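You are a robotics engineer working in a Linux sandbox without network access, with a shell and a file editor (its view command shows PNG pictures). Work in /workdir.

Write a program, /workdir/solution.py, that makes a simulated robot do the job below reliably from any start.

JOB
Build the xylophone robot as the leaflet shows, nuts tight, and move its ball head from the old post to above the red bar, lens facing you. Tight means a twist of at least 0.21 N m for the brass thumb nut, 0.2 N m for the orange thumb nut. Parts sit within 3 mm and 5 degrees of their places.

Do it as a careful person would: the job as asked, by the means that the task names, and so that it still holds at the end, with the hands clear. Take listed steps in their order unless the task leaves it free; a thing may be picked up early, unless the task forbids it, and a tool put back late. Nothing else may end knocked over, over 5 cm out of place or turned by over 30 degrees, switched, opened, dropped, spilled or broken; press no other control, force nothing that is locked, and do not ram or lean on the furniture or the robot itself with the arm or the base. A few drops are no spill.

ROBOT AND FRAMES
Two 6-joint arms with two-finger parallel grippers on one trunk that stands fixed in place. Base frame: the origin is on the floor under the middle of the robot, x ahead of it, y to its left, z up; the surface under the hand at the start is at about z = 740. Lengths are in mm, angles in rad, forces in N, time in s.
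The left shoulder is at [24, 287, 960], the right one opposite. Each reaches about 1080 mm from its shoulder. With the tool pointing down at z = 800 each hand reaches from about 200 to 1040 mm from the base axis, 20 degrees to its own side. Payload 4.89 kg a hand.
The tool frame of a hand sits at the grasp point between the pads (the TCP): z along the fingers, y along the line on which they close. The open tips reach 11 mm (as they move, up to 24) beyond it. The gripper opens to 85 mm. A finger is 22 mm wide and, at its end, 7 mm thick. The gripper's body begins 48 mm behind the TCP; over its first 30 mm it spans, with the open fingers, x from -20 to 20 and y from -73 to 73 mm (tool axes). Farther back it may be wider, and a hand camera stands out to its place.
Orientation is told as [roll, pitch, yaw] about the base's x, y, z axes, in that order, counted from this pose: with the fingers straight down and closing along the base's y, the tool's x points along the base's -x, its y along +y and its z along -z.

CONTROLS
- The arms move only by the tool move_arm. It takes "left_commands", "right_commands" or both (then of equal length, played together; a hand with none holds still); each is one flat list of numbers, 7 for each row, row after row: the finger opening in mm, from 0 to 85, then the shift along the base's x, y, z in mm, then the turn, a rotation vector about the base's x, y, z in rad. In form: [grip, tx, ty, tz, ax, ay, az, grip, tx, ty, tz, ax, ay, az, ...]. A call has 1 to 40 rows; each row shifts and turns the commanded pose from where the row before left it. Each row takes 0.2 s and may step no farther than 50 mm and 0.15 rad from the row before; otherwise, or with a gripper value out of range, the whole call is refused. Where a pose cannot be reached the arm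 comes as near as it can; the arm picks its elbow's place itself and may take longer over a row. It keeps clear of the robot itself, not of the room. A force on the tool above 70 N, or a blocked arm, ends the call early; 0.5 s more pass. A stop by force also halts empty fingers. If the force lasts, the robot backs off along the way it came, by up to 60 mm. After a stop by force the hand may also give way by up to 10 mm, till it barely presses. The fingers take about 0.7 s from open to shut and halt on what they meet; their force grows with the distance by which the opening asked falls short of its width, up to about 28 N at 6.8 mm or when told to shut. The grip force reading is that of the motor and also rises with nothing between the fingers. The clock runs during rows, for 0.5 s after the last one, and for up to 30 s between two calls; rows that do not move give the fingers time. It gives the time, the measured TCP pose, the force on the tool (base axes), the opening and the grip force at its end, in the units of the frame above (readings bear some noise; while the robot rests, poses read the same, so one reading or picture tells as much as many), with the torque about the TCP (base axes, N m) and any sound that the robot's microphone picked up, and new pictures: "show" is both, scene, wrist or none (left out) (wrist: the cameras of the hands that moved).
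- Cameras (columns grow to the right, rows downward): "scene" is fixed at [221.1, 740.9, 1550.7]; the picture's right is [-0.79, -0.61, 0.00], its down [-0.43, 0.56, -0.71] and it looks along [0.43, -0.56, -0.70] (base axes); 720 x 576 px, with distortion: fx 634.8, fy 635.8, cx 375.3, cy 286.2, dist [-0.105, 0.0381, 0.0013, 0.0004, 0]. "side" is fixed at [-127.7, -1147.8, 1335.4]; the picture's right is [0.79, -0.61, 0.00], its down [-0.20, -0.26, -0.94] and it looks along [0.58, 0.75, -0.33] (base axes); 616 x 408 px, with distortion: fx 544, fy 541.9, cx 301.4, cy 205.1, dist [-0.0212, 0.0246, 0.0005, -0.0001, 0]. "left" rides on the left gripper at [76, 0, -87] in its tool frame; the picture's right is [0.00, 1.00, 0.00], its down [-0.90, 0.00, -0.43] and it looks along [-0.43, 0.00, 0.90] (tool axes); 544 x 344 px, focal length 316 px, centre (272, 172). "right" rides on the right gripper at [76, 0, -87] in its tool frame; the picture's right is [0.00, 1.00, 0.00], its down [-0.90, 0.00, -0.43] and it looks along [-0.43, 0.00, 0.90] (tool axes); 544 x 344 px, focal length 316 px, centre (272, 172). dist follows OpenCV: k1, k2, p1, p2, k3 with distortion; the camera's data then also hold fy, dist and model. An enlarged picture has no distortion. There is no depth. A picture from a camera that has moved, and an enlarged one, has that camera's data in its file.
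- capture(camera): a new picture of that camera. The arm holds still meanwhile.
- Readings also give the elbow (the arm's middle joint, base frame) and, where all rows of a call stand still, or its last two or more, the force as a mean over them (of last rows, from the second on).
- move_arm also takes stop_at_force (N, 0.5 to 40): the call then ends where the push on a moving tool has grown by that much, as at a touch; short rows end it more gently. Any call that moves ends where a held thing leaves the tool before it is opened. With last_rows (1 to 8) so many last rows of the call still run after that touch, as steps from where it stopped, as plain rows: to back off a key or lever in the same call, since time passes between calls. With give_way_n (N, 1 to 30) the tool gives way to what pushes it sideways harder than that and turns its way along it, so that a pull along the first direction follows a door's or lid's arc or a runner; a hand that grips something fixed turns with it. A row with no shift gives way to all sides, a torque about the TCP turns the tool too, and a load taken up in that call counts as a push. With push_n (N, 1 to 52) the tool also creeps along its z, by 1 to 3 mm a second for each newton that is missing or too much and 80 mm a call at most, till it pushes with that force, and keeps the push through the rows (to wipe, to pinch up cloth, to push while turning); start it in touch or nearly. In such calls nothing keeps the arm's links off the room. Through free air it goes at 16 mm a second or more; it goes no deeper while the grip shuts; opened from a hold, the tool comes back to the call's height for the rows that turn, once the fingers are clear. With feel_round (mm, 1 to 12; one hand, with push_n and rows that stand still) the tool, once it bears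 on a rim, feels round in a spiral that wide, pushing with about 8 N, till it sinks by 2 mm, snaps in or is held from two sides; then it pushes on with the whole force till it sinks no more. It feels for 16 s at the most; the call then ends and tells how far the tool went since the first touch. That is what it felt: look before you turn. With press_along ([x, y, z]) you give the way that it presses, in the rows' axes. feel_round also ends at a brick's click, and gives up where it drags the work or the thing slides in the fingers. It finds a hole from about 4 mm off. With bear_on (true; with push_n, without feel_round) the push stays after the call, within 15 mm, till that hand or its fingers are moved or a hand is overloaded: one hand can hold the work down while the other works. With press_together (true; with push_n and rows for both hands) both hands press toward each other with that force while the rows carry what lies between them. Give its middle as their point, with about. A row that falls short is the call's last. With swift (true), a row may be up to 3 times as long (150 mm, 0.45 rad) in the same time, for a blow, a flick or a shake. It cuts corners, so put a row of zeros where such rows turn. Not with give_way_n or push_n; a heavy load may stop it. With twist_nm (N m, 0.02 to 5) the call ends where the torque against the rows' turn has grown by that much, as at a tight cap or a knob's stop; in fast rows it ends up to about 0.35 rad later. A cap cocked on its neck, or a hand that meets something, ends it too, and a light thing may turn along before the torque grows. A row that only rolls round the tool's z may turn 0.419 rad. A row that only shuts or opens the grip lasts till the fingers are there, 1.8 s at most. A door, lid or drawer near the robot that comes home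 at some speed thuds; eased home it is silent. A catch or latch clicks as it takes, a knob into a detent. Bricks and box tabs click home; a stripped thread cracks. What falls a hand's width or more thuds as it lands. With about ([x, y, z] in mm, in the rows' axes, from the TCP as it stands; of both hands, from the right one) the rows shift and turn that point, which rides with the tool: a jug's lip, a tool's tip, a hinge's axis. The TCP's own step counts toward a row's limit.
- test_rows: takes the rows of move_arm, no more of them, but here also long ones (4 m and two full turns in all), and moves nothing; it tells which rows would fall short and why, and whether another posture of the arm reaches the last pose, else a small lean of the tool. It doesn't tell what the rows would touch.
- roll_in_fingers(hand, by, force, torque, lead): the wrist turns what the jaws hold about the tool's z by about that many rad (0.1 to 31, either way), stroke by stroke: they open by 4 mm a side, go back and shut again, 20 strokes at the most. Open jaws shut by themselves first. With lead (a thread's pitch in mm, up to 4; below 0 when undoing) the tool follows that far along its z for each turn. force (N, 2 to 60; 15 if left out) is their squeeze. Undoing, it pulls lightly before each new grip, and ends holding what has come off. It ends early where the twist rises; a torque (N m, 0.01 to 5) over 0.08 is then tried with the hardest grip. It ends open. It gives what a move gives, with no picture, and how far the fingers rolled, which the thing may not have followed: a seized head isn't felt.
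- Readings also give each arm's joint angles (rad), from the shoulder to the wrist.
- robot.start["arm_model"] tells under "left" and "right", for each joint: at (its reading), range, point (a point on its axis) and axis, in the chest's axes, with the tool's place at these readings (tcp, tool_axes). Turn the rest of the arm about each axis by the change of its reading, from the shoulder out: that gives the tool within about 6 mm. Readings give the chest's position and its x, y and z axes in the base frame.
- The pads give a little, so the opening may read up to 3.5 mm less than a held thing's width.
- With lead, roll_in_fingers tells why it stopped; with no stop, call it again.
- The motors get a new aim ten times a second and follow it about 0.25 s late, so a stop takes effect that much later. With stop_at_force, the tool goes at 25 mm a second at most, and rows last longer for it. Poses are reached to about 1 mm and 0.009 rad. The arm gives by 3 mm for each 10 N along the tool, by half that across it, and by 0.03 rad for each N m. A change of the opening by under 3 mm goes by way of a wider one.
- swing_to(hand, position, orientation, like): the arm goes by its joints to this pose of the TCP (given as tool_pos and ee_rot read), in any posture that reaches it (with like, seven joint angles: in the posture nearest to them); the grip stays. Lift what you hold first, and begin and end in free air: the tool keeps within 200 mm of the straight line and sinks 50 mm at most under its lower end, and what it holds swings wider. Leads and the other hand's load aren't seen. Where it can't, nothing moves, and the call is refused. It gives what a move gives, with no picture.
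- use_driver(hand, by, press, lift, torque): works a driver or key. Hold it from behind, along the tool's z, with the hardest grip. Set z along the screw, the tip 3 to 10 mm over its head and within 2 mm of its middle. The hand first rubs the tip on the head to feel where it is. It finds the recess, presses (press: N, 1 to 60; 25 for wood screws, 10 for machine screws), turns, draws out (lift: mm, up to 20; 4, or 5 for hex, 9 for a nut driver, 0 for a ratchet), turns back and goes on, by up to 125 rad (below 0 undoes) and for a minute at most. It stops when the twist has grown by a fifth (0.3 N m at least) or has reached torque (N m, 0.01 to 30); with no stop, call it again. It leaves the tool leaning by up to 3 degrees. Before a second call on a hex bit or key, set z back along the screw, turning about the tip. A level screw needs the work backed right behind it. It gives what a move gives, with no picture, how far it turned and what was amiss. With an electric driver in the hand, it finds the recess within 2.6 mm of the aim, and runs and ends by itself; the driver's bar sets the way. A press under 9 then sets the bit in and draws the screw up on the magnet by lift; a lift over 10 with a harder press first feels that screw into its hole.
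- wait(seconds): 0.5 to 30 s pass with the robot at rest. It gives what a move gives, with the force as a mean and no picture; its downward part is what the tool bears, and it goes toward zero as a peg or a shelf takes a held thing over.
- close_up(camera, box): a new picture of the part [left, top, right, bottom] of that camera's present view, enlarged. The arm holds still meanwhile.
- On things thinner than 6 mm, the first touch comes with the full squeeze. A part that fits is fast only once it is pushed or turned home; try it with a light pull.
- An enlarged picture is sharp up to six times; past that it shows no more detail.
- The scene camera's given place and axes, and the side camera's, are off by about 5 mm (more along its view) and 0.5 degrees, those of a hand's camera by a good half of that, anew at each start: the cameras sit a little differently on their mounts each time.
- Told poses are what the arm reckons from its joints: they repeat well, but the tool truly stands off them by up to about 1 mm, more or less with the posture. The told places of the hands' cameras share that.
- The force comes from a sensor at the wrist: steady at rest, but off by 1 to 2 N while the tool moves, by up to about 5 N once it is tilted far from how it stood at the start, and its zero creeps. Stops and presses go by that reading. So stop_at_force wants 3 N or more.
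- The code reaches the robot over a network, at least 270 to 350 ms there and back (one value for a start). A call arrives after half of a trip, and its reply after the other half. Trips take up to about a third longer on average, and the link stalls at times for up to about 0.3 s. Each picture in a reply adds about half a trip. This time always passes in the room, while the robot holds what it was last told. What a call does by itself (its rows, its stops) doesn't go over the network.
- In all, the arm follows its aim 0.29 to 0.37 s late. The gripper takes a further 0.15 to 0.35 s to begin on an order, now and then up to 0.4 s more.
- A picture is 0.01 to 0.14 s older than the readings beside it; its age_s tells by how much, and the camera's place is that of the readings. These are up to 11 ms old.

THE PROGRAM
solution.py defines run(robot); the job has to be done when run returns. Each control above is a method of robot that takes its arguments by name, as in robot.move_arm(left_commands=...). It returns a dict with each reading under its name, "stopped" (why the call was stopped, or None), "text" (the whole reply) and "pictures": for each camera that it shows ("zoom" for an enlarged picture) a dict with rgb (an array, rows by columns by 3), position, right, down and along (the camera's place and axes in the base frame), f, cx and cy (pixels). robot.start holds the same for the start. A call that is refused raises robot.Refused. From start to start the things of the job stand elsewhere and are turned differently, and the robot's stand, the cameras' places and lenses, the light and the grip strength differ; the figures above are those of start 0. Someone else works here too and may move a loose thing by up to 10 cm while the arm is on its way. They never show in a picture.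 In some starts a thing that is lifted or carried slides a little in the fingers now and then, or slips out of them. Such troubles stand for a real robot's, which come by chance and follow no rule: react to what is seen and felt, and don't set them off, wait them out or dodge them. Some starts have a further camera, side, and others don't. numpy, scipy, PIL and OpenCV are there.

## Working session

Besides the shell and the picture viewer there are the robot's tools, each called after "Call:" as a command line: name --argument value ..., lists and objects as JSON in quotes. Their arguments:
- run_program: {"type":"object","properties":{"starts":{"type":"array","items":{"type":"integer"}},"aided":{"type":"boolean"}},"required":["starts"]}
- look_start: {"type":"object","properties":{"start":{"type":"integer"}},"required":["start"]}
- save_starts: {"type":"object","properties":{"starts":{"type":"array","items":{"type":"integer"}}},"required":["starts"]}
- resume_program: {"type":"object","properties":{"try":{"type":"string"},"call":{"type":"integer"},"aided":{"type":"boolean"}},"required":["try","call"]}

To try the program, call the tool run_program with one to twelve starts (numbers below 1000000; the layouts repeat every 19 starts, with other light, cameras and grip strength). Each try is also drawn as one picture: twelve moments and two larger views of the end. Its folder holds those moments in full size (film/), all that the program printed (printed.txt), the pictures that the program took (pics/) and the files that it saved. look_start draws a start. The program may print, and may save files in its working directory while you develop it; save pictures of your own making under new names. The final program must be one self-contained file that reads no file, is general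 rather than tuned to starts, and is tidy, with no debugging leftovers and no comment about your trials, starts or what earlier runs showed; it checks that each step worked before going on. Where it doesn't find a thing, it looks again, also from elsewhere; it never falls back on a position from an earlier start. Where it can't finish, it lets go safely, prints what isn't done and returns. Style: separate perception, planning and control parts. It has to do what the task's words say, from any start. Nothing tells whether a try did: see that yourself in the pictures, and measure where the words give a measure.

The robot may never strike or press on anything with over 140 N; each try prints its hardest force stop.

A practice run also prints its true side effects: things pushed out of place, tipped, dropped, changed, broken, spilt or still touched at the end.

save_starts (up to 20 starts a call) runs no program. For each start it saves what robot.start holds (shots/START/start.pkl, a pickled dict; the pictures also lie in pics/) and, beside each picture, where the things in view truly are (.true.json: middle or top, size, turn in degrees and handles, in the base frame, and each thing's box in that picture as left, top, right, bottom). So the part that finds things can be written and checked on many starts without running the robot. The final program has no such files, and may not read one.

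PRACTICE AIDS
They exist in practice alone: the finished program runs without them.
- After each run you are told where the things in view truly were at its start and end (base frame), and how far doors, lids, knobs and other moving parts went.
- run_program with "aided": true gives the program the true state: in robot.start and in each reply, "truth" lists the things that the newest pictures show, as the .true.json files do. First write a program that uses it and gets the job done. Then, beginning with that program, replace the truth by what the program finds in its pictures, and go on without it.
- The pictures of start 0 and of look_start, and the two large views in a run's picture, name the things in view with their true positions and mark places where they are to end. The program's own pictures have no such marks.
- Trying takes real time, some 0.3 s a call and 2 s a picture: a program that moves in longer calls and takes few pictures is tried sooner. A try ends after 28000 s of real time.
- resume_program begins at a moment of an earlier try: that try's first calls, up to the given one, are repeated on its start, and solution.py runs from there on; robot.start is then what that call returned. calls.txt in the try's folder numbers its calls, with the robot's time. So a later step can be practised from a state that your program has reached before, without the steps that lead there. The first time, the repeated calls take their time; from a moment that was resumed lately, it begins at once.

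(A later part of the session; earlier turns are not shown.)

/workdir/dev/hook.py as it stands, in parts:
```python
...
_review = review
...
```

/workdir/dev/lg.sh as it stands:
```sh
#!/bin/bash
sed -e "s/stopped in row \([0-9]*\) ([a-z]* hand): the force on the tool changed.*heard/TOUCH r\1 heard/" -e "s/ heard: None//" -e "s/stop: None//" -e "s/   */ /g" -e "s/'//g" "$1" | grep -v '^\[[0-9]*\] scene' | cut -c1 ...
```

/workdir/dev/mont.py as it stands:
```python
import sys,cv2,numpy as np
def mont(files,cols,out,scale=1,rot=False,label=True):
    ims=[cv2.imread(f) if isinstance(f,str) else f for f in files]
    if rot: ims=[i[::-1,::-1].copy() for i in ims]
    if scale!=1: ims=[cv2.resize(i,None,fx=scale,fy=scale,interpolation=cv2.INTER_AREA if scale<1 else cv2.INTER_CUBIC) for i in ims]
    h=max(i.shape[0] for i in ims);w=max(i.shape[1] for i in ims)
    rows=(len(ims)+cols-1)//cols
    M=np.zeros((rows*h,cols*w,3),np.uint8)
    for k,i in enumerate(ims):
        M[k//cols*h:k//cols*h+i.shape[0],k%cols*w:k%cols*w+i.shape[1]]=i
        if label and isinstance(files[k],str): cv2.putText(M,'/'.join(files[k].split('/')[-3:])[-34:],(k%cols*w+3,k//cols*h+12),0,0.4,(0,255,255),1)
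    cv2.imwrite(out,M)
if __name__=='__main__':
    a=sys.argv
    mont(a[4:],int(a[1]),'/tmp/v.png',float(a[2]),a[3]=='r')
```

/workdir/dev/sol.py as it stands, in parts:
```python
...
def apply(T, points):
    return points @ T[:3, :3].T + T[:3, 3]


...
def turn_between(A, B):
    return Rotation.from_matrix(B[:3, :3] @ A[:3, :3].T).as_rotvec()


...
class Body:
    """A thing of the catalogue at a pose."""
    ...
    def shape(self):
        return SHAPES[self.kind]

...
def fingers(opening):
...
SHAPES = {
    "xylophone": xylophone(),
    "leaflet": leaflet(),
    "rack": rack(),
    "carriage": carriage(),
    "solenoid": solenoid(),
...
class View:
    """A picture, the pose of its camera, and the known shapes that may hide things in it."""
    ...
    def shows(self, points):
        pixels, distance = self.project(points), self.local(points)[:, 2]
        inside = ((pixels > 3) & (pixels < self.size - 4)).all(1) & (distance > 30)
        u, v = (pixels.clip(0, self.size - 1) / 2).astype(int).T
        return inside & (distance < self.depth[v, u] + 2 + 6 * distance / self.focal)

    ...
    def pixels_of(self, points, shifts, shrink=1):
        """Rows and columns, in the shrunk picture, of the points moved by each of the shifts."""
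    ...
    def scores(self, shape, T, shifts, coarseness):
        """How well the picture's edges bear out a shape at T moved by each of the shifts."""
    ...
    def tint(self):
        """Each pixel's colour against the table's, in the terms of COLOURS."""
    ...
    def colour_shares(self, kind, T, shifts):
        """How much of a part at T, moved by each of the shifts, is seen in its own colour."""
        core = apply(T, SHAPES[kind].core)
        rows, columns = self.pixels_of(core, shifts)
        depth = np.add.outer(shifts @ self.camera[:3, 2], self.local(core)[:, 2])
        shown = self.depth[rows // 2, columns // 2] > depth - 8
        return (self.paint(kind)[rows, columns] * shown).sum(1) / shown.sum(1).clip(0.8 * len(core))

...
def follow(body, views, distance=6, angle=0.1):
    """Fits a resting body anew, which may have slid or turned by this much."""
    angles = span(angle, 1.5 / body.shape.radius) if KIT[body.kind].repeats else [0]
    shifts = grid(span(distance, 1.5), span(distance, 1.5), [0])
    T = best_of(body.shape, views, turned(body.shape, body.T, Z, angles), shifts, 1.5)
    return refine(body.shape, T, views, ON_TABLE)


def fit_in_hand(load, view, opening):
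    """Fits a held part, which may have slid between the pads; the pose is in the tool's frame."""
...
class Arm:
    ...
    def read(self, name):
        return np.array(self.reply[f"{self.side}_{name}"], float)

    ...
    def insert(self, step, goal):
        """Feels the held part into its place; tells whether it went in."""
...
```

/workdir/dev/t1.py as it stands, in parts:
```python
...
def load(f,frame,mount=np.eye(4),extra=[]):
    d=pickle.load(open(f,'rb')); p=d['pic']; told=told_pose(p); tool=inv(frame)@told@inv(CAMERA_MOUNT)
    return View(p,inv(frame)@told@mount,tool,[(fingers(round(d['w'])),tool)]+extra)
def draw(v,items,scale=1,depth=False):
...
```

```bash
cd /workdir; for s in 1 2; do echo == $s; dev/lg.sh runs/016_start$s/log.txt 170 | sed -n '/STEP upper link/,/search/p'; done; for s in 4 6; do echo == $s; grep -B8 -A1 TEXT runs/016_start$s/log.txt | head -11 | cut -c1-420; done
```

```text
== 1
[259] STEP upper link cpu 78 t 645.5
[261] take right upper link [ -65.94 -432.2 -0. ] rpy[ 0. 0. -155.77] sure 0.65 cost 2.1 w 28 open 42 lean 0.00
[263] move_arm right {stop_at_force: 5} t 654.6 pos [717.2, -501.9, 768.6] F [-0.3, 0.1, 0.2] w 42.4 
[265] held [-4.94 0. 27.55] rpy[180. 0. 0.08] w 28.0
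[267] register [-0.56 0.24 0.02]
[267] fit_in_place lower link sup 0.83 seen 193 d [ 0.06 0.47 -0.11] rpy[ 0.11 0.71 -0.4 ]
[268] fit_in_hand upper link sup 0.88 seen 320 d [-1.45 -0.22 2.71] [-0.11 0.22 -0.23]
[268] insert goal [-60.24 -60.04 105.05] rpy[ -0.71 0.11 134.6 ] base [ 726.6 -127.95 846.01]
[270] move_arm right {stop_at_force: 4} t 667.4 pos [721.2, -122.7, 884.1] F [2.3, 2.9, -0.3] w 28.0 stop: TOUCH r8
[271] move_arm right {push_n: 9, give_way_n: 1.5} t 669.9 pos [721.6, -122.1, 875.5] F [-1.3, 0.8, 8.3] w 28.0 
[272] move_arm right {push_n: 9, give_way_n: 1.5} t 672.4 pos [721.7, -122.0, 875.5] F [-1.1, 0.6, 8.0] w 28.0 
[274] fit_in_hand upper link sup 0.87 seen 318 d [-0.17 0.04 0.11] [ 0.06 -0.07 -0.01]
[274] inserted True off [-0.52 -0.91 -0.61] rpy[0.37 0.14 0.14] F [-0.5 0.9 4.7]
[278] fit_in_place upper link sup 0.78 seen 844 d [-0.03 -0.7 1.05] rpy[ 0.12 4.37 -0.39]
[278] STEP collar cpu 79 t 678.4
[280] take right collar [ -13.67 -224.92 0. ] rpy[0. 0. 6.5] sure 0.77 cost 2.3 w 28 open 42 lean 0.00
[282] move_arm right {stop_at_force: 5} t 686.2 pos [773.5, -292.4, 767.7] F [0.0, 0.3, -0.6] w 42.4 
[284] held [ 0.31 0. 26.83] rpy[179.84 0.16 134.96] w 26.0
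[286] fit_in_place upper link sup 0.81 seen 442 d [ 0.31 -0.95 2.77] rpy[ 0.03 6.58 -0.31]
[287] fit_in_hand collar sup 0.95 seen 143 d [-0.76 -0.14 1.94] [0.07 0.01 0.01]
[287] insert goal [-119.4 1.69 110.39] rpy[-4.48 0.58 59.16] base [667.23 -66.28 851.38]
[289] move_arm right {stop_at_force: 4} t 698.1 pos [663.5, -62.6, 896.4] F [-0.2, 0.8, -0.8] w 26.0 stop: TOUCH r6
[290] move_arm right {push_n: 9, give_way_n: 1.5} t 700.6 pos [663.6, -63.3, 889.2] F [-1.0, 0.6, 7.5] w 26.0 
[291] move_arm right {push_n: 9, give_way_n: 1.5} t 703.0 pos [663.7, -62.5, 888.2] F [-3.3, 1.8, 9.3] w 26.0 
[293] move_arm right {push_n: 9, feel_round: 3} t 713.8 pos [662.3, -61.9, 867.5] F [0.5, 1.8, 3.0] w 26.0 stop: stopped in row 8 (right hand): it sank and bears again, o
[293] TEXT time: 713.8 | left_tool_pos: [432.0, 620.2, 1118.8] | left_ee_rot: [0.005, -0.009, -0.005] | left_contact_force: [-0.3, 0.0, 0.8] | left_mean force: [0.18, 0.3
[295] move_arm right {push_n: 9, give_way_n: 1.5} t 717.4 pos [662.4, -61.4, 866.1] F [-2.9, 1.8, 7.3] w 26.0 
[297] fit_in_hand collar sup 0.86 seen 64 d [ 0.02 0.02 -0.07] [-0.11 -0.03 0.03]
[297] inserted True off [ 1.85 0.52 -12.46] rpy[-7.6 -0.48 -0.13] F [0.21 2. 5.7 ]
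[301] fit_in_place collar sup 0.16 seen 338 d [-0.03 0.28 -1.6 ] rpy[ 0. 0. -0.]
[301] search (collar, 1)
== 2
[265] STEP upper link cpu 72 t 670.1
[267] take right upper link [ 31.01 -406.89 0. ] rpy[ 0. 0. -158.62] sure 0.66 cost 2.1 w 28 open 42 lean 0.00
[269] move_arm right {stop_at_force: 5} t 679.1 pos [762.1, -374.1, 766.7] F [0.7, -0.1, 0.1] w 42.0 
[271] held [-5.08 0. 27.16] rpy[-179.77 -0.11 0.08] w 27.9
[273] register [-0.75 0.06 0.07]
[273] fit_in_place lower link sup 0.86 seen 195 d [-0.01 0.36 0.8 ] rpy[0.06 2.45 0.56]
[274] fit_in_hand upper link sup 0.93 seen 322 d [-0.15 -0.51 1.75] [-0.03 -0.01 0.15]
[274] insert goal [-59.46 -61.14 102.46] rpy[ -2.45 0.06 135.56] base [674.15 -26.04 842.12]
[276] move_arm right {stop_at_force: 4} t 692.0 pos [670.5, -23.6, 883.1] F [-0.5, 1.5, -0.6] w 27.9 stop: TOUCH r7
[277] move_arm right {push_n: 9, give_way_n: 1.5} t 694.5 pos [670.4, -22.3, 874.4] F [-2.7, -0.2, 8.3] w 27.9 
[278] move_arm right {push_n: 9, give_way_n: 1.5} t 697.1 pos [670.3, -22.4, 874.4] F [0.1, 1.4, 9.8] w 27.9 
[280] move_arm right {push_n: 9, feel_round: 3} t 715.5 pos [671.5, -22.1, 873.9] F [-8.5, 9.1, 7.1] w 27.9 
[282] move_arm right {push_n: 9, give_way_n: 1.5} t 719.1 pos [671.3, -21.7, 873.7] F [-2.4, 1.6, 6.7] w 27.9 
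[284] fit_in_hand upper link sup 0.96 seen 325 d [-0.15 -0.01 0.23] [ 0. 0.06 -0.04]
[284] inserted False off [ 0.25 -0.87 2.58] rpy[ 2.48 0.29 -1.08] F [-0.2 -0.1 3.6]
[286] fit_in_place lower link sup 0.88 seen 199 d [-0.02 0.42 0.64] rpy[ 0.07 0.83 -0.03]
[287] fit_in_hand upper link sup 0.94 seen 335 d [ 0. -0.03 0.01] [ 0. -0.02 0.03]
[287] insert goal [-59.84 -60.36 104.87] rpy[ -0.83 0.07 134.97] base [673.6 -25.29 844.63]
[289] move_arm right {stop_at_force: 4} t 727.0 pos [670.6, -21.8, 875.7] F [0.6, 0.2, -0.2] w 27.9 stop: TOUCH r8
[290] move_arm right {push_n: 9, give_way_n: 1.5} t 729.5 pos [670.8, -21.5, 873.9] F [1.9, 1.2, 6.6] w 27.9 
[292] fit_in_hand upper link sup 0.95 seen 327 d [-0. 0. -0.03] [ 0.02 -0. -0.02]
[292] inserted True off [ 0.2 -0.56 0.37] rpy[0.42 0.02 0. ] F [2.8 1.19 4. ]
[296] fit_in_place upper link sup 0.89 seen 760 d [-0.2 -0.67 2.37] rpy[ 0.16 6.53 -0.34]
[296] STEP collar cpu 74 t 735.2
[298] take right collar [ 189.53 -348.75 0. ] rpy[ 0. 0. -1.77] sure 0.77 cost 2.8 w 28 open 42 lean 0.00
[300] move_arm right {stop_at_force: 5} t 745.1 pos [924.3, -313.8, 766.9] F [1.1, -0.8, 0.0] w 42.3 
[302] held [ 0.03 -0. 27.39] rpy[-179.94 -0.1 149.83] w 27.9
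[304] fit_in_place upper link sup 0.84 seen 421 d [ 0.09 -0.9 3.21] rpy[0.04 5.96 0.03]
[305] fit_in_hand collar sup 0.89 seen 171 d [-0.9 -0.39 1.73] [-0.1 0.16 0.01]
[305] insert goal [-119.43 0.92 107.04] rpy[-6.6 -0.67 44.61] base [613.8 36.09 846.46]
[307] move_arm right {stop_at_force: 4} t 758.3 pos [610.3, 36.9, 874.2] F [0.0, 0.9, 1.6] w 27.9 
[308] fit_in_hand collar sup 0.84 seen 151 d [-0. 0.01 -0.05] [-0.02 -0.07 -0.01]
[308] inserted True off [-0.87 -0. -1.13] rpy[ 0.13 0.05 -0.24] F [0. 0.9 1.6]
[312] fit_in_place collar sup 0.89 seen 267 d [ 0.22 0.51 -1.47] rpy[-0. 0. -0.]
[312] STEP orange nut cpu 78 t 762.9
[314] take right orange nut [-259.46 -34.22 0. ] rpy[ 0. 0. -0.69] sure 0.70 cost 1.6 w 25.5 open 39 lean 0.00
[316] move_arm right {stop_at_force: 5} t 772.1 pos [473.8, 0.1, 767.1] F [0.1, -1.1, 0.8] w 38.7 
[318] held [-0.34 -0. 27.81] rpy[-179.72 0.04 -150.17] w 24.3
[320] register [ 0.54 -0.26 -0.11]
[320] fit_in_place lower link sup 0.62 seen 147 d [-0.16 0. 4.12] rpy[ 0.03 1.03 -0.13]
[321] fit_in_hand orange nut sup 0.84 seen 121 d [-0.11 -0.4 0.44] [0.05 0.32 0.03]
[321] insert goal [-59.97 -60.47 116.86] rpy[ 0.69 -0.48 -15.03] base [673.79 -25.17 856.03]
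[323] move_arm right {stop_at_force: 4} t 783.5 pos [674.2, -25.3, 891.7] F [-0.1, -0.4, 1.2] w 24.3 stop: TOUCH r4
[324] move_arm right {push_n: 9, give_way_n: 1.5} t 786.1 pos [674.2, -25.3, 891.6] F [-1.3, -1.2, 8.4] w 24.3 
[326] fit_in_hand orange nut sup 0.82 seen 123 d [ 0.15 -0.04 0.04] [0.24 1.31 0.03]
[326] inserted True off [0.88 0.59 7.38] rpy[-0.78 0.85 -0.11] F [-0.6 -0.6 4.8]
[327] roll_in_fingers right {hand: right, by: 31, lead: 1.0, torque: 0.3} t 855.8 pos [675.1, -25.0, 889.7] F [0.0, 0.2, 0.2] w 37.2 
[328] roll_in_fingers right {hand: right, by: 31, lead: 1.0, torque: 0.3} t 922.4 pos [674.6, -25.0, 887.3] F [0.1, 0.5, 0.9] w 36.0 
[329] roll_in_fingers right {hand: right, by: 31, lead: 1.0, torque: 0.3} t 960.9 pos [674.4, -25.1, 886.7] F [-0.3, 0.1, 1.1] w 36.0 stop: the twist at the wrist rose to
[332] fit_in_place orange nut sup 0.96 seen 326 d [0.28 0.84 2.98] rpy[-0. 0. -0.]
[332] search (orange nut, 1)
== 4
[46] left frame [785.05 -67.92 740.63] rpy[ 0.    0.   -0.17] mount [-1.42  0.35  3.86] rpy[0.08 0.18 0.15]
[46] right frame [786.05 -66.44 739.58] rpy[ 0.    0.   -0.11] mount [ 3.21 -0.12 -7.15] rpy[-0.01 -0.1  -0.3 ]
[46] scene xylophone [-72  67  60] 1.00; head [   5 -105   91] 1.00; leaflet [195  84 129] 1.00; collar [ 117 -329    6] 0.85; brass nut [ 215 -303    8] 0.84; orange nut [-288 -179    8] 0.83; solenoid [-195  499   20] 0.81; lower link [ -57 -315   18] 0.80; carriage [ 68 413  16] 0.79; solenoid [-85 501  20] 0.78; mallet [-219  361   17] 0.77; mallet [-206  301   17] 0.77; mallet [-230  422   17] 0.76; carriage [-3
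[46] STEP carriage 1 cpu 28 t 88.8
[48]  take left carriage [ 68.39 413.7    0.  ] rpy[0.   0.   1.74] sure 0.74 cost 2.3 w 28 open 42 lean 0.00
[50]    move_arm left {'stop_at_force': 5} t 121.9 pos [854.7, 345.4, 772.6] F [-0.4, 0.4, -0.4] w 42.4 stop: None heard: None
[52]   held [-0.28  0.   31.86] rpy[ 179.83    0.23 -179.85] w 28.0
[53]    move_arm left {} t 128.0 pos [824.8, 202.8, 840.2] F [-0.4, 0.5, -0.9] w 0.0 stop: stopped in row 8 (left hand): the held thing left the tool; the commanded pose is now the measured one heard: None
[53]    TEXT time: 128.0 | left_tool_pos: [824.8, 202.8, 840.2] | left_ee_rot: [0.005, 0.002, 0.018] | left_contact_force: [-0.4, 0.5, -0.9] | left_ft_torque: [-0.08, -0.05, 0.0] | left_gripper_width: 0.0 | left_grip_force: 15.7 | left_joint angles: [0.108, 0.864, 0.0, 1.108, 1.97, 1.576, 0.126] | left_elbow: [381.0, 377.8, 1235.8] | right_tool_pos: [428.1, -618.3, 1121.4] | right_ee_rot: [-0.003, 0.0, 0.0] | right_c
[53]   !! do the carriage slipped out of the fingers
== 6
[102]   held [-0.77  0.   45.18] rpy[-179.89    0.29  179.95] w 18.0
[104]    register [-0.03  0.64 -0.05]
[104]    fit_in_place carriage sup 0.67 seen 381 d [ 0.11 -0.15  0.76] rpy[ 0.1  -0.09  0.12]
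[105]    fit_in_hand solenoid sup 0.89 seen 224 d [-1.11 -0.28  2.17] [ 0.08  0.92 -0.  ]
[105]  insert goal [18.78 98.85 54.83] rpy[  0.12  -0.06 -14.88] base [804.36 133.14 794.44]
[107]    move_arm left {'stop_at_force': 4} t 232.9 pos [801.7, 134.4, 855.6] F [0.2, 1.1, 0.5] w 18.0 stop: stopped in row 4 (left hand): the force on the tool changed by as much as was asked; the commanded pose now lies on the row's line, as far along as the tool got heard: None
[108]    move_arm left {'push_n': 9, 'give_way_n': 1.5} t 235.4 pos [802.1, 134.4, 855.4] F [-0.6, 1.7, 9.5] w 18.0 stop: None heard: None
[110]    move_arm left {'push_n': 9, 'feel_round': 3} t 241.2 pos [803.4, 133.5, 839.9] F [0.0, 1.6, 1.4] w 18.0 stop: stopped in row 8 (left hand): it sank and bears again, or is held from two sides; the commanded pose is now the measured one heard: None
[110]    TEXT time: 241.2 | left_tool_pos: [803.4, 133.5, 839.9] | left_ee_rot: [0.007, -0.025, -0.257] | left_contact_force: [0.0, 1.6, 1.4] | left_mean force: [0.62, 0.67, 5.6] | left_ft_torque: [-0.23, -0.01, -0.01] | left_gripper_width: 18.0 | left_grip_force: 33.8 | left_joint angles: [0.201, 0.857, 0.0, 1.131, 2.012, 1.578, -0.056] | left_elbow: [374.1, 348.8, 1238.0] | right_tool_pos: [429.2, -618.6, 1120.9] |
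[112]    move_arm left {'push_n': 9, 'give_way_n': 1.5} t 244.9 pos [803.3, 133.5, 839.6] F [-0.4, 0.9, 9.2] w 18.0 stop: None heard: None
--
```

```bash
cd /workdir; echo == 3; grep scene runs/016_start3/log.txt | head -2 | cut -c1-900; dev/lg.sh runs/016_start3/log.txt 170 | head -24; echo == 5;  dev/lg.sh runs/016_start5/log.txt 170 | sed -n '/STEP lower link/,/Traceback/p' | grep -v TEXT; echo == 6;  dev/lg.sh runs/016_start6/log.txt 170 | sed -n '/STEP lower link/,/TEXT/p'
```

```text
== 3
[46] scene xylophone [-72  67  60] 1.00; head [   4 -105   91] 1.00; leaflet [216  54 129] 1.00; orange nut [ 109 -219    8] 0.80; mallet [-150  368   17] 0.79; solenoid [104 517  20] 0.78; mallet [-160  307   17] 0.78; solenoid [-11 379  20] 0.78; collar [ 79 -67   6] 0.77; carriage [-50 552  16] 0.77; carriage [136 381  16] 0.77; mallet [-140  429   17] 0.76; rack [-140  366    8] 0.76; carriage [-134  527   16] 0.75; solenoid [76 70 20] 0.74; upper link [ -68 -405   18] 0.70; lower link [-337  -27   18] 0.59; column [ 206 -320   28] 0.51; brass nut [-160 -412    8] 0.41
[83] scene xylophone [-72  67  60] 1.00; head [   4 -105   91] 1.00; leaflet [216  54 129] 1.00; orange nut [ 109 -219    8] 0.79; mallet [-149  368   17] 0.69; solenoid [104 517  20] 0.81; mallet [-159  307   17] 0.39; solenoid [-11 379  20] 0.75; collar [ 79 -67   6] 0.75; mallet [-138  429   17] 0.72; rack [-140  366    8] 0.78; solenoid [76 70 20] 0.74; upper link [ -68 -405   18] 0.68; lower link [-337  -27   18] 0.49; column [ 206 -321   28] 0.52; brass nut [-159 -413    8] 0.41; carriage [ 3 99 55] 1.00; carriage [137 380  16] 0.75; carriage [-134  526   16] 0.73
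[14] calibrate sup 0.87
[36] calibrate sup 0.87
[46] left frame [ 736.55 -115.18 739.59] rpy[0. 0. 0.11] mount [-0.04 -0.03 7.4 ] rpy[-0.17 0.03 0.08]
[46] right frame [ 735.15 -116.57 739.83] rpy[0. 0. 0.14] mount [-0.99 -0.22 -4.09] rpy[ 0.27 -0.08 -0.13]
[46] STEP carriage 1 cpu 29 t 89.8
[48] review -carriage[-134. 527. 16.]
[48] take left carriage [-49.51 552.33 0. ] rpy[ 0. 0. -70.32] sure 0.80 cost 2.2 w 28 open 42 lean 0.00
[50] move_arm left {stop_at_force: 5} t 122.3 pos [685.7, 436.7, 772.3] F [0.4, -0.2, 0.1] w 42.4 
[52] held [ 0.19 0. 32. ] rpy[ 179.83 -0.23 -179.98] w 28.1
[55] fit_in_hand carriage sup 0.97 seen 331 d [-1.03 0.19 4.31] [-0.07 -2.2 -0.02]
[55] insert goal [ 2.2 99. 39.1] rpy[0. 0. 0.] base [738.34 -16.06 778.68]
[57] move_arm left {stop_at_force: 4} t 135.7 pos [739.4, -17.0, 815.4] F [-0.3, -0.2, 1.1] w 28.1 stop: TOUCH r4
[58] fit_in_hand carriage sup 0.96 seen 333 d [-0.11 0.07 0.09] [-0.1 -0.08 -0.03]
[58] inserted True off [ 0.84 -0.31 0.04] rpy[ 0.12 -0.16 0.02] F [-0.3 -0.2 1.1]
[62] fit_in_place carriage sup 0.96 seen 726 d [ 0.47 -0.38 0.03] rpy[ 0.21 -0.14 0.13]
[62] STEP carriage 2 cpu 31 t 140.4
[64] review -carriage[136. 381. 16.]
[64] search (carriage, 0)
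[83] review +carriage[137. 380. 16.]0.75 +carriage[-134. 526. 16.]0.73
[83] left frame [ 736.45 -115.14 739.67] rpy[0. 0. 0.11] mount [-0.04 -0.03 7.4 ] rpy[-0.17 0.03 0.08]
[83] right frame [ 735.15 -116.57 739.83] rpy[0. 0. 0.14] mount [-0.99 -0.22 -4.09] rpy[ 0.27 -0.08 -0.13]
[86] review -carriage[-134. 526. 16.]
[88] review -carriage[137. 380. 16.]
[88] search (carriage, 1)
== 5
[222] STEP lower link cpu 76 t 422.8
[225] take right lower link [ -52.67 -189.03 0. ] rpy[ 0. 0. -37.47] sure 0.82 cost 5.9 w 28 open 42 lean 0.30
[227] move_arm right {stop_at_force: 5} t 444.7 pos [738.6, -210.4, 768.9] F [-0.8, 0.5, -1.4] w 41.9 
[229] held [ 2.04 0. 30.24] rpy[-179.93 17.3 -0.12] w 28.0
[232] fit_in_hand lower link sup 0.96 seen 305 d [-0.62 -0.47 1.04] [-0.16 0.09 -0.11]
[232] insert goal [ 0. 0. 94.1] rpy[ 0. 0. -135.] base [786.02 -15.25 834.29]
[234] move_arm right {stop_at_force: 4} t 460.3 pos [780.5, -21.3, 864.4] F [0.9, 0.4, 0.1] w 28.0 stop: TOUCH r9
[235] fit_in_hand lower link sup 0.96 seen 279 d [-0.14 0.11 0.11] [-0.12 -0.08 0.03]
[235] inserted True off [-0.53 0.27 -0.18] rpy[-0.35 0.27 0.27] F [0.9 0.4 0.1]
[239] fit_in_place lower link sup 0.77 seen 674 d [-0.47 0.12 1.49] rpy[-0.23 3.59 0.13]
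[239] STEP brass nut cpu 82 t 464.8
[241] take right brass nut [ 69.07 -141.5 0. ] rpy[ 0. 0. -0.3] sure 0.79 cost 3.3 w 29 open 43 lean 0.00
[243] move_arm right {stop_at_force: 5} t 475.5 pos [855.5, -157.7, 767.4] F [-0.1, 0.7, -0.4] w 42.9 
[245] held [ 0.05 -0. 26.77] rpy[179.84 -0.5 -60.06] w 28.8
[248] fit_in_hand brass nut sup 0.93 seen 161 d [-0.21 -0.27 1.41] [ 0.05 0.05 -0.03]
[248] insert goal [ 0. 0. 106.1] rpy[ 0. 0. -105.] base [785.78 -15.73 846.53]
[250] move_arm right {stop_at_force: 4} t 488.7 pos [785.2, -16.2, 882.2] F [-0.3, -0.5, 0.0] w 27.5 stop: TOUCH r5
[251] move_arm right {push_n: 9, give_way_n: 1.5} t 491.2 pos [785.2, -16.2, 882.2] F [0.4, -0.6, 8.4] w 27.5 
[253] fit_in_hand brass nut sup 0.90 seen 154 d [-1.07 -0.13 0.53] [ 0.1 -0.04 -0.01]
[253] inserted True off [-0.3 1. 6.88] rpy[ 0.37 -0.09 0.18] F [2.2 0.5 5.2]
[254] roll_in_fingers right {hand: right, by: 31, lead: 1.25, torque: 0.3} t 560.0 pos [786.0, -15.8, 879.1] F [-0.3, 0.1, -0.5] w 42.4 
[255] roll_in_fingers right {hand: right, by: 31, lead: 1.25, torque: 0.3} t 623.7 pos [786.1, -16.4, 876.3] F [-0.6, 0.1, -0.7] w 42.4 
[256] roll_in_fingers right {hand: right, by: 31, lead: 1.25, torque: 0.3} t 659.6 pos [786.3, -16.2, 876.0] F [0.0, -0.2, -1.0] w 42.4 stop: the twist at the wrist rose 
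[259] fit_in_place brass nut sup 0.98 seen 372 d [-0.19 0.39 0.05] rpy[0. 0. 0.]
[259] STEP upper link cpu 85 t 661.4
[261] take right upper link [ 22. -328.14 0. ] rpy[ 0. 0. -131.38] sure 0.71 cost 2.4 w 28 open 42 lean 0.00
[263] move_arm right {stop_at_force: 5} t 670.1 pos [805.4, -347.8, 767.7] F [-0.2, 0.3, -0.4] w 42.4 
[265] held [-4.03 0. 27.28] rpy[180. 0.17 -0.2 ] w 28.0
[267] register [-0.88 -0.06 0.06]
[267] fit_in_place lower link sup 0.91 seen 191 d [-0.03 0.37 0.78] rpy[ 0.08 2.29 -0.42]
[268] fit_in_hand upper link sup 0.97 seen 283 d [-1.29 -0.41 1.67] [-0.03 0.07 0.26]
[268] insert goal [-60.46 -60.06 102.71] rpy[ -2.29 0.08 134.57] base [724.6 -75.84 843.3 ]
[270] move_arm right {stop_at_force: 4} t 683.8 pos [720.1, -73.3, 883.2] F [0.1, 1.4, -0.9] w 28.0 stop: TOUCH r7
[271] move_arm right {push_n: 9, give_way_n: 1.5} t 686.3 pos [720.6, -72.1, 874.8] F [-1.4, 0.3, 8.7] w 28.0 
[272] move_arm right {push_n: 9, give_way_n: 1.5} t 688.8 pos [720.4, -72.1, 874.8] F [0.1, 0.7, 9.1] w 28.0 
[274] move_arm right {push_n: 9, feel_round: 3} t 701.4 pos [721.4, -71.1, 874.6] F [-1.2, -0.6, 1.1] w 28.0 stop: stopped in row 8 (right hand): it sank and bears again,
[276] move_arm right {push_n: 9, give_way_n: 1.5} t 705.0 pos [721.4, -71.0, 874.2] F [-0.1, -0.1, 8.5] w 28.0 
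[278] fit_in_hand upper link sup 0.96 seen 271 d [-0.16 -0.04 -0.58] [ 0.12 -1.75 -0.06]
[278] inserted False off [ 0.26 -1.55 2.72] rpy[ 2.15 2.24 -0.04] F [0.9 0.2 5.1]
[280] fit_in_place lower link sup 0.90 seen 191 d [-0.08 0.32 0.79] rpy[0.12 3.81 0.24]
[281] fit_in_hand upper link sup 0.92 seen 285 d [-0.07 -0.02 0.01] [ 0. -0.07 0.03]
[281] insert goal [-59.91 -60.83 100.44] rpy[ -3.81 0.12 135.23] base [725.15 -76.61 841.11]
[283] move_arm right {stop_at_force: 4} t 712.3 pos [720.5, -74.6, 882.8] F [0.2, 1.2, -0.8] w 28.0 stop: TOUCH r6
[284] move_arm right {push_n: 9, give_way_n: 1.5} t 714.8 pos [721.0, -73.2, 874.7] F [-1.2, 0.7, 8.1] w 28.0 
[285] move_arm right {push_n: 9, give_way_n: 1.5} t 717.4 pos [721.0, -73.2, 874.7] F [-1.1, 0.6, 8.1] w 28.0 
[287] move_arm right {push_n: 9, feel_round: 3} t 725.6 pos [720.6, -73.2, 874.9] F [0.3, 0.8, 0.4] w 28.0 stop: stopped in row 8 (right hand): it sank and bears again, o
[289] move_arm right {push_n: 9, give_way_n: 1.5} t 729.3 pos [720.9, -72.7, 874.5] F [2.1, 1.1, 7.4] w 28.0 
[291] fit_in_hand upper link sup 0.94 seen 271 d [ 0.12 -0.04 -0.11] [0.13 0.05 0.04]
[291] inserted False off [ 1.59 -1.91 5.03] rpy[ 0.71 -0.13 -1.05] F [0.2 0.9 4. ]
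[293] fit_in_place lower link sup 0.94 seen 195 d [0.04 0.44 0.65] rpy[ 0.09 3. -0.12]
[294] fit_in_hand upper link sup 0.93 seen 284 d [-0.14 -0.02 0.05] [ 0.04 -0.02 0.05]
[294] insert goal [-60.22 -60.56 101.64] rpy[ -3. 0.09 134.88] base [724.91 -76.54 842.38]
[296] move_arm right {stop_at_force: 4} t 736.8 pos [720.3, -74.9, 883.7] F [0.3, 0.5, -1.4] w 28.0 stop: TOUCH r6
[297] move_arm right {push_n: 9, give_way_n: 1.5} t 739.3 pos [721.3, -73.0, 874.5] F [-1.2, 0.3, 7.8] w 28.0 
[298] move_arm right {push_n: 9, give_way_n: 1.5} t 741.8 pos [721.3, -72.9, 874.5] F [-1.3, 0.2, 8.1] w 28.0 
[300] move_arm right {push_n: 9, feel_round: 3} t 749.3 pos [720.9, -73.0, 874.6] F [1.3, 1.4, 0.0] w 28.0 stop: stopped in row 8 (right hand): it sank and bears again, o
[302] move_arm right {push_n: 9, give_way_n: 1.5} t 753.0 pos [721.1, -72.8, 874.2] F [0.6, 0.2, 8.2] w 28.0 
[304] fit_in_hand upper link sup 0.94 seen 277 d [ 0.07 -0.02 -0.06] [ 0.08 -0. -0.02]
[304] inserted False off [ 0.86 -1.68 3.53] rpy[ 0.19 0.02 -1. ] F [1.9 0.7 4.9]
[306] fit_in_place lower link sup 0.95 seen 198 d [-0.04 0.39 0.69] rpy[ 0.07 2.4 -0.31]
[307] fit_in_hand upper link sup 0.93 seen 285 d [-0.09 0.01 0.06] [ 0.03 -0.06 -0.01]
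[307] insert goal [-60.33 -60.21 102.54] rpy[ -2.4 0.07 134.68] base [724.79 -75.93 843.36]
[309] move_arm right {stop_at_force: 4} t 760.6 pos [720.9, -73.4, 881.6] F [2.8, 3.7, -2.4] w 28.0 stop: TOUCH r8
[310] move_arm right {push_n: 9, give_way_n: 1.5} t 763.1 pos [721.6, -72.6, 874.1] F [1.4, 0.6, 8.9] w 28.0 
[311] move_arm right {push_n: 9, give_way_n: 1.5} t 765.6 pos [721.7, -72.6, 874.0] F [-1.0, 0.0, 9.1] w 28.0 
[313] move_arm right {push_n: 9, feel_round: 3} t 772.1 pos [722.0, -71.6, 873.8] F [-1.2, -0.1, 0.8] w 28.0 stop: stopped in row 8 (right hand): it sank and bears again,
[315] move_arm right {push_n: 9, give_way_n: 1.5} t 775.9 pos [722.0, -71.9, 873.8] F [0.0, 0.1, 9.0] w 28.0 
[317] fit_in_hand upper link sup 0.94 seen 272 d [ 0.03 0.02 -0.08] [-0. -0.07 -0.03]
[317] inserted False off [ 0.59 -1.38 2.63] rpy[ 2.25 0.02 -0.13] F [0.4 0.3 5. ]
[317] set_down [-270.03 -30.03 0. ] rpy[ 0. 0. 134.94]
[318] move_arm right {} t 779.4 pos [673.8, -48.5, 868.1] F [6.3, 18.9, -5.4] w 33.9 stop: stopped in row 4 (right hand): the force on the tool passed its limit at 71 N (
[318] !! set_down the arm was stopped on its way (stopped in row 4 (right hand): the force on the tool passed its limit at 71 N (the readings are from after the stop); th
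[318] set_down [-270.03 -0.03 0. ] rpy[ 0. 0. 134.94]
[319] move_arm right {} t 781.1 pos [636.8, -38.1, 865.9] F [0.7, 0.4, -0.2] w 0.0 stop: stopped in row 4 (right hand): the held thing left the tool; the commanded pose i
[319] !! set_down the upper link slipped out of the fingers
[319] !! do the upper link slipped out of the fingers
[319] set_down [-270.03 -0.03 0. ] rpy[ 0. 0. 134.94]
[321] fit_in_hand upper link sup 0.01 seen 192 d [-0.02 -0.29 0.4 ] [ 0.01 -0.04 -0.01]
[323] move_arm right {stop_at_force: 3} t 787.5 pos [511.5, -13.3, 766.5] F [-0.2, 0.4, -0.4] w 0.0 
[326] END cpu 89
== 6
[235] STEP lower link cpu 70 t 455.6
[238] review -lower link[ 80. -225. 18.] +lower link[ 135. -303. 18.]0.68
[240] take right lower link [ 176.26 -294.4 0. ] rpy[ 0. 0. -167.62] sure 0.80 cost 5.9 w 28 open 42 lean 0.00
[242] move_arm right {stop_at_force: 5} t 474.5 pos [945.3, -265.4, 767.1] F [0.7, 0.6, -0.6] w 42.5 
[244] held [-18.2 0. 26.91] rpy[-179.89 -0. 0.31] w 27.9
[245] move_arm right {} t 482.0 pos [793.4, -38.4, 901.1] F [0.1, -1.2, -1.1] w 0.0 stop: stopped in row 12 (right hand): the held thing left the tool; the commanded pose
[245] TEXT time: 482.0 | left_tool_pos: [428.3, 621.8, 1117.9] | left_ee_rot: [-0.005, 0.005, 0.002] | left_contact_force: [0.8, 1.7, -0.1] | left_ft_torque: [-0.22, 0.15
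```

```bash
cd /workdir; cat > dev/dd.py <<'EOF'
import sys,glob; sys.path.insert(0,'/workdir/dev')
from t1 import *
np.set_printoptions(suppress=True,precision=2,linewidth=200)
def unpack(d):
    p=dict(d['pic']); p['rgb']=cv2.imdecode(p['rgb'],1)
    return View(p,d['camera'],d['tool'],[(SHAPES[k] if isinstance(k,str) else fingers(k),T) for k,T in d['blockers']])
def mk(d):
    x=Body(d['kind'],d['T']); vars(x).update(d); return x
def ld(f):
    d=pickle.load(open(f,'rb')); d['views']=[unpack(v) for v in d['views']]
    if 'bodies' in d: d['bodies']=[mk(b) for b in d['bodies']]
    return d
def ps(T): return f"{T[:3,3]} rpy{np.degrees(Rotation.from_matrix(T[:3,:3]).as_euler('xyz'))}"
EOF
cat > /tmp/a.py <<'EOF'
import sys; sys.path.insert(0,'dev')
from dd import *
out=[]
for n in (48,64,86):
    d=ld(f'runs/016_start3/d_{n:04d}_review.pkl'); v=d['views'][0]
    for b in d['bodies']:
        if b.kind=='carriage' and v.shows(apply(b.T,b.shape.core)).mean()>.5:
            f=follow(b,[v]); b.T=f.T; h=np.zeros((1,3)); core=apply(b.T,b.shape.core)
            print(n,b.middle,f.support,v.scores(b.shape,b.T,h,1),v.colour_shares(b.kind,b.T,h),np.median(v.tint[v.pixels_of(core,h)][0],0))
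    out.append(draw(v,[(b.shape,b.T) for b in d['bodies'] if not b.fixed]))
mont(out,3,'/tmp/v.png',1)
EOF
python3 /tmp/a.py
```

```text
48 [-49.51 552.33  15.5 ] 0.8586956521739131 [0.8] [0.67] [ 0.16 -0.09  0.42]
48 [-133.35  526.34   15.5 ] 0.9164835164835164 [0.8] [0.11] [ 0.18 -0.01  0.64]
64 [136.41 380.03  15.5 ] 0.9375 [0.82] [0.17] [ 0.16 -0.02  0.6 ]
86 [-133.65  526.09   15.5 ] 0.8179347826086957 [0.83] [0.19] [ 0.16 -0.02  0.6 ]
```

View /tmp/v.png

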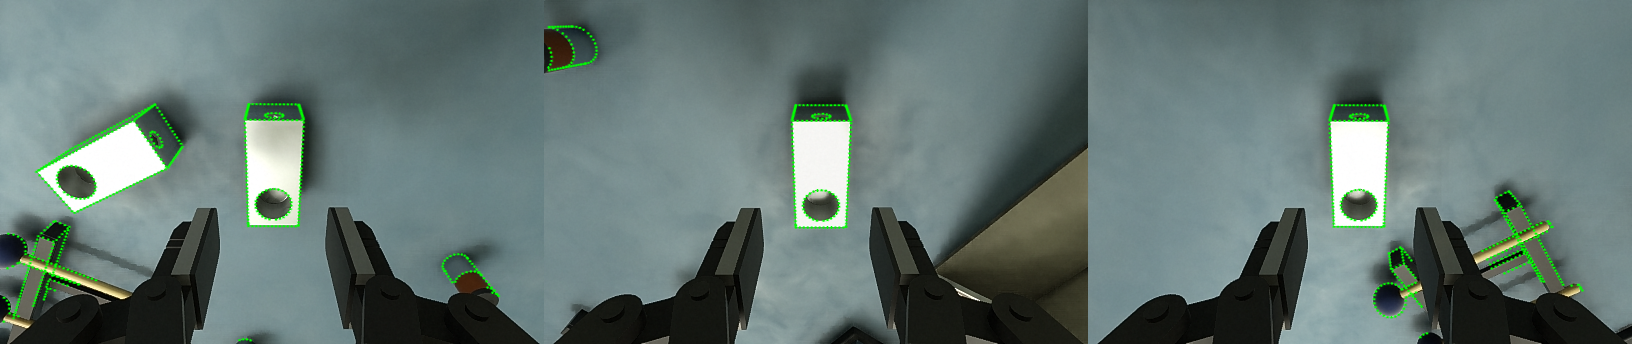

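```bash
cd /workdir; cat > dev/t6.py <<'EOF'
import sys; sys.path.insert(0,'dev')
from dd import *
import collections,re
R=collections.defaultdict(list); Pl=collections.defaultdict(list)
for run in sorted(sum([glob.glob(a) for a in sys.argv[1:]],[])):
    log=open(run+'/log.txt').read().split('\n'); first=False
    for l in log:
        if '  held' in l: first=True
        if 'fit_in_hand' in l and first:
            first=False; n=int(l[1:l.index(']')]); d=ld(f'{run}/d_{n:04d}_hand.pkl'); v=d['views'][0]
            f=fit_in_hand(Body(d['kind'],d['T']),v,d['opening']); p=np.array([0,0,20.]); dd=apply(f.T@inv(d['T']),p)-p
            R[d['kind']].append(np.r_[dd,np.degrees(turn_between(d['T'],f.T))[1],f.support])
for k,a in R.items():
    a=np.array(a); print(k,len(a),'median',np.median(a,0),'dz',np.sort(a[:,2]).round(1),'minsup',a[:,4].min().round(2))
EOF
OMP_NUM_THREADS=1 python3 dev/t6.py 'runs/016_*'
```

```text
carriage 14 median [-0.8  -0.07  1.17 -0.37  0.97] dz [-2.4  0.9  0.9  1.   1.   1.   1.1  1.2  1.2  1.2  1.3  1.4  1.5  4.3] minsup 0.33
solenoid 12 median [-1.46 -0.07  2.01  0.75  0.9 ] dz [1.3 1.4 1.4 1.6 1.8 2.  2.  2.1 2.1 2.2 2.2 2.2] minsup 0.87
mallet 12 median [ 0.23 -0.22  0.12  0.1   0.95] dz [-0.9 -0.6 -0.4 -0.2 -0.1  0.   0.2  0.4  0.5  0.5  0.5  0.6] minsup 0.93
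column 4 median [-0.72 -0.13  0.3   0.18  0.94] dz [-0.2  0.   0.6  0.7] minsup 0.92
lower link 4 median [-0.45 -0.22  0.51  0.13  0.95] dz [-11.4  -0.    1.    1.1] minsup 0.2
brass nut 3 median [-0.4  -0.26  1.41  0.05  0.93] dz [0.4 1.4 1.5] minsup 0.93
upper link 3 median [-1.3  -0.39  1.75  0.07  0.93] dz [1.7 1.8 2.7] minsup 0.88
collar 2 median [-0.84 -0.27  1.83  0.09  0.92] dz [1.7 1.9] minsup 0.89
orange nut 1 median [-0.15 -0.39  0.44  0.32  0.84] dz [0.4] minsup 0.84
```

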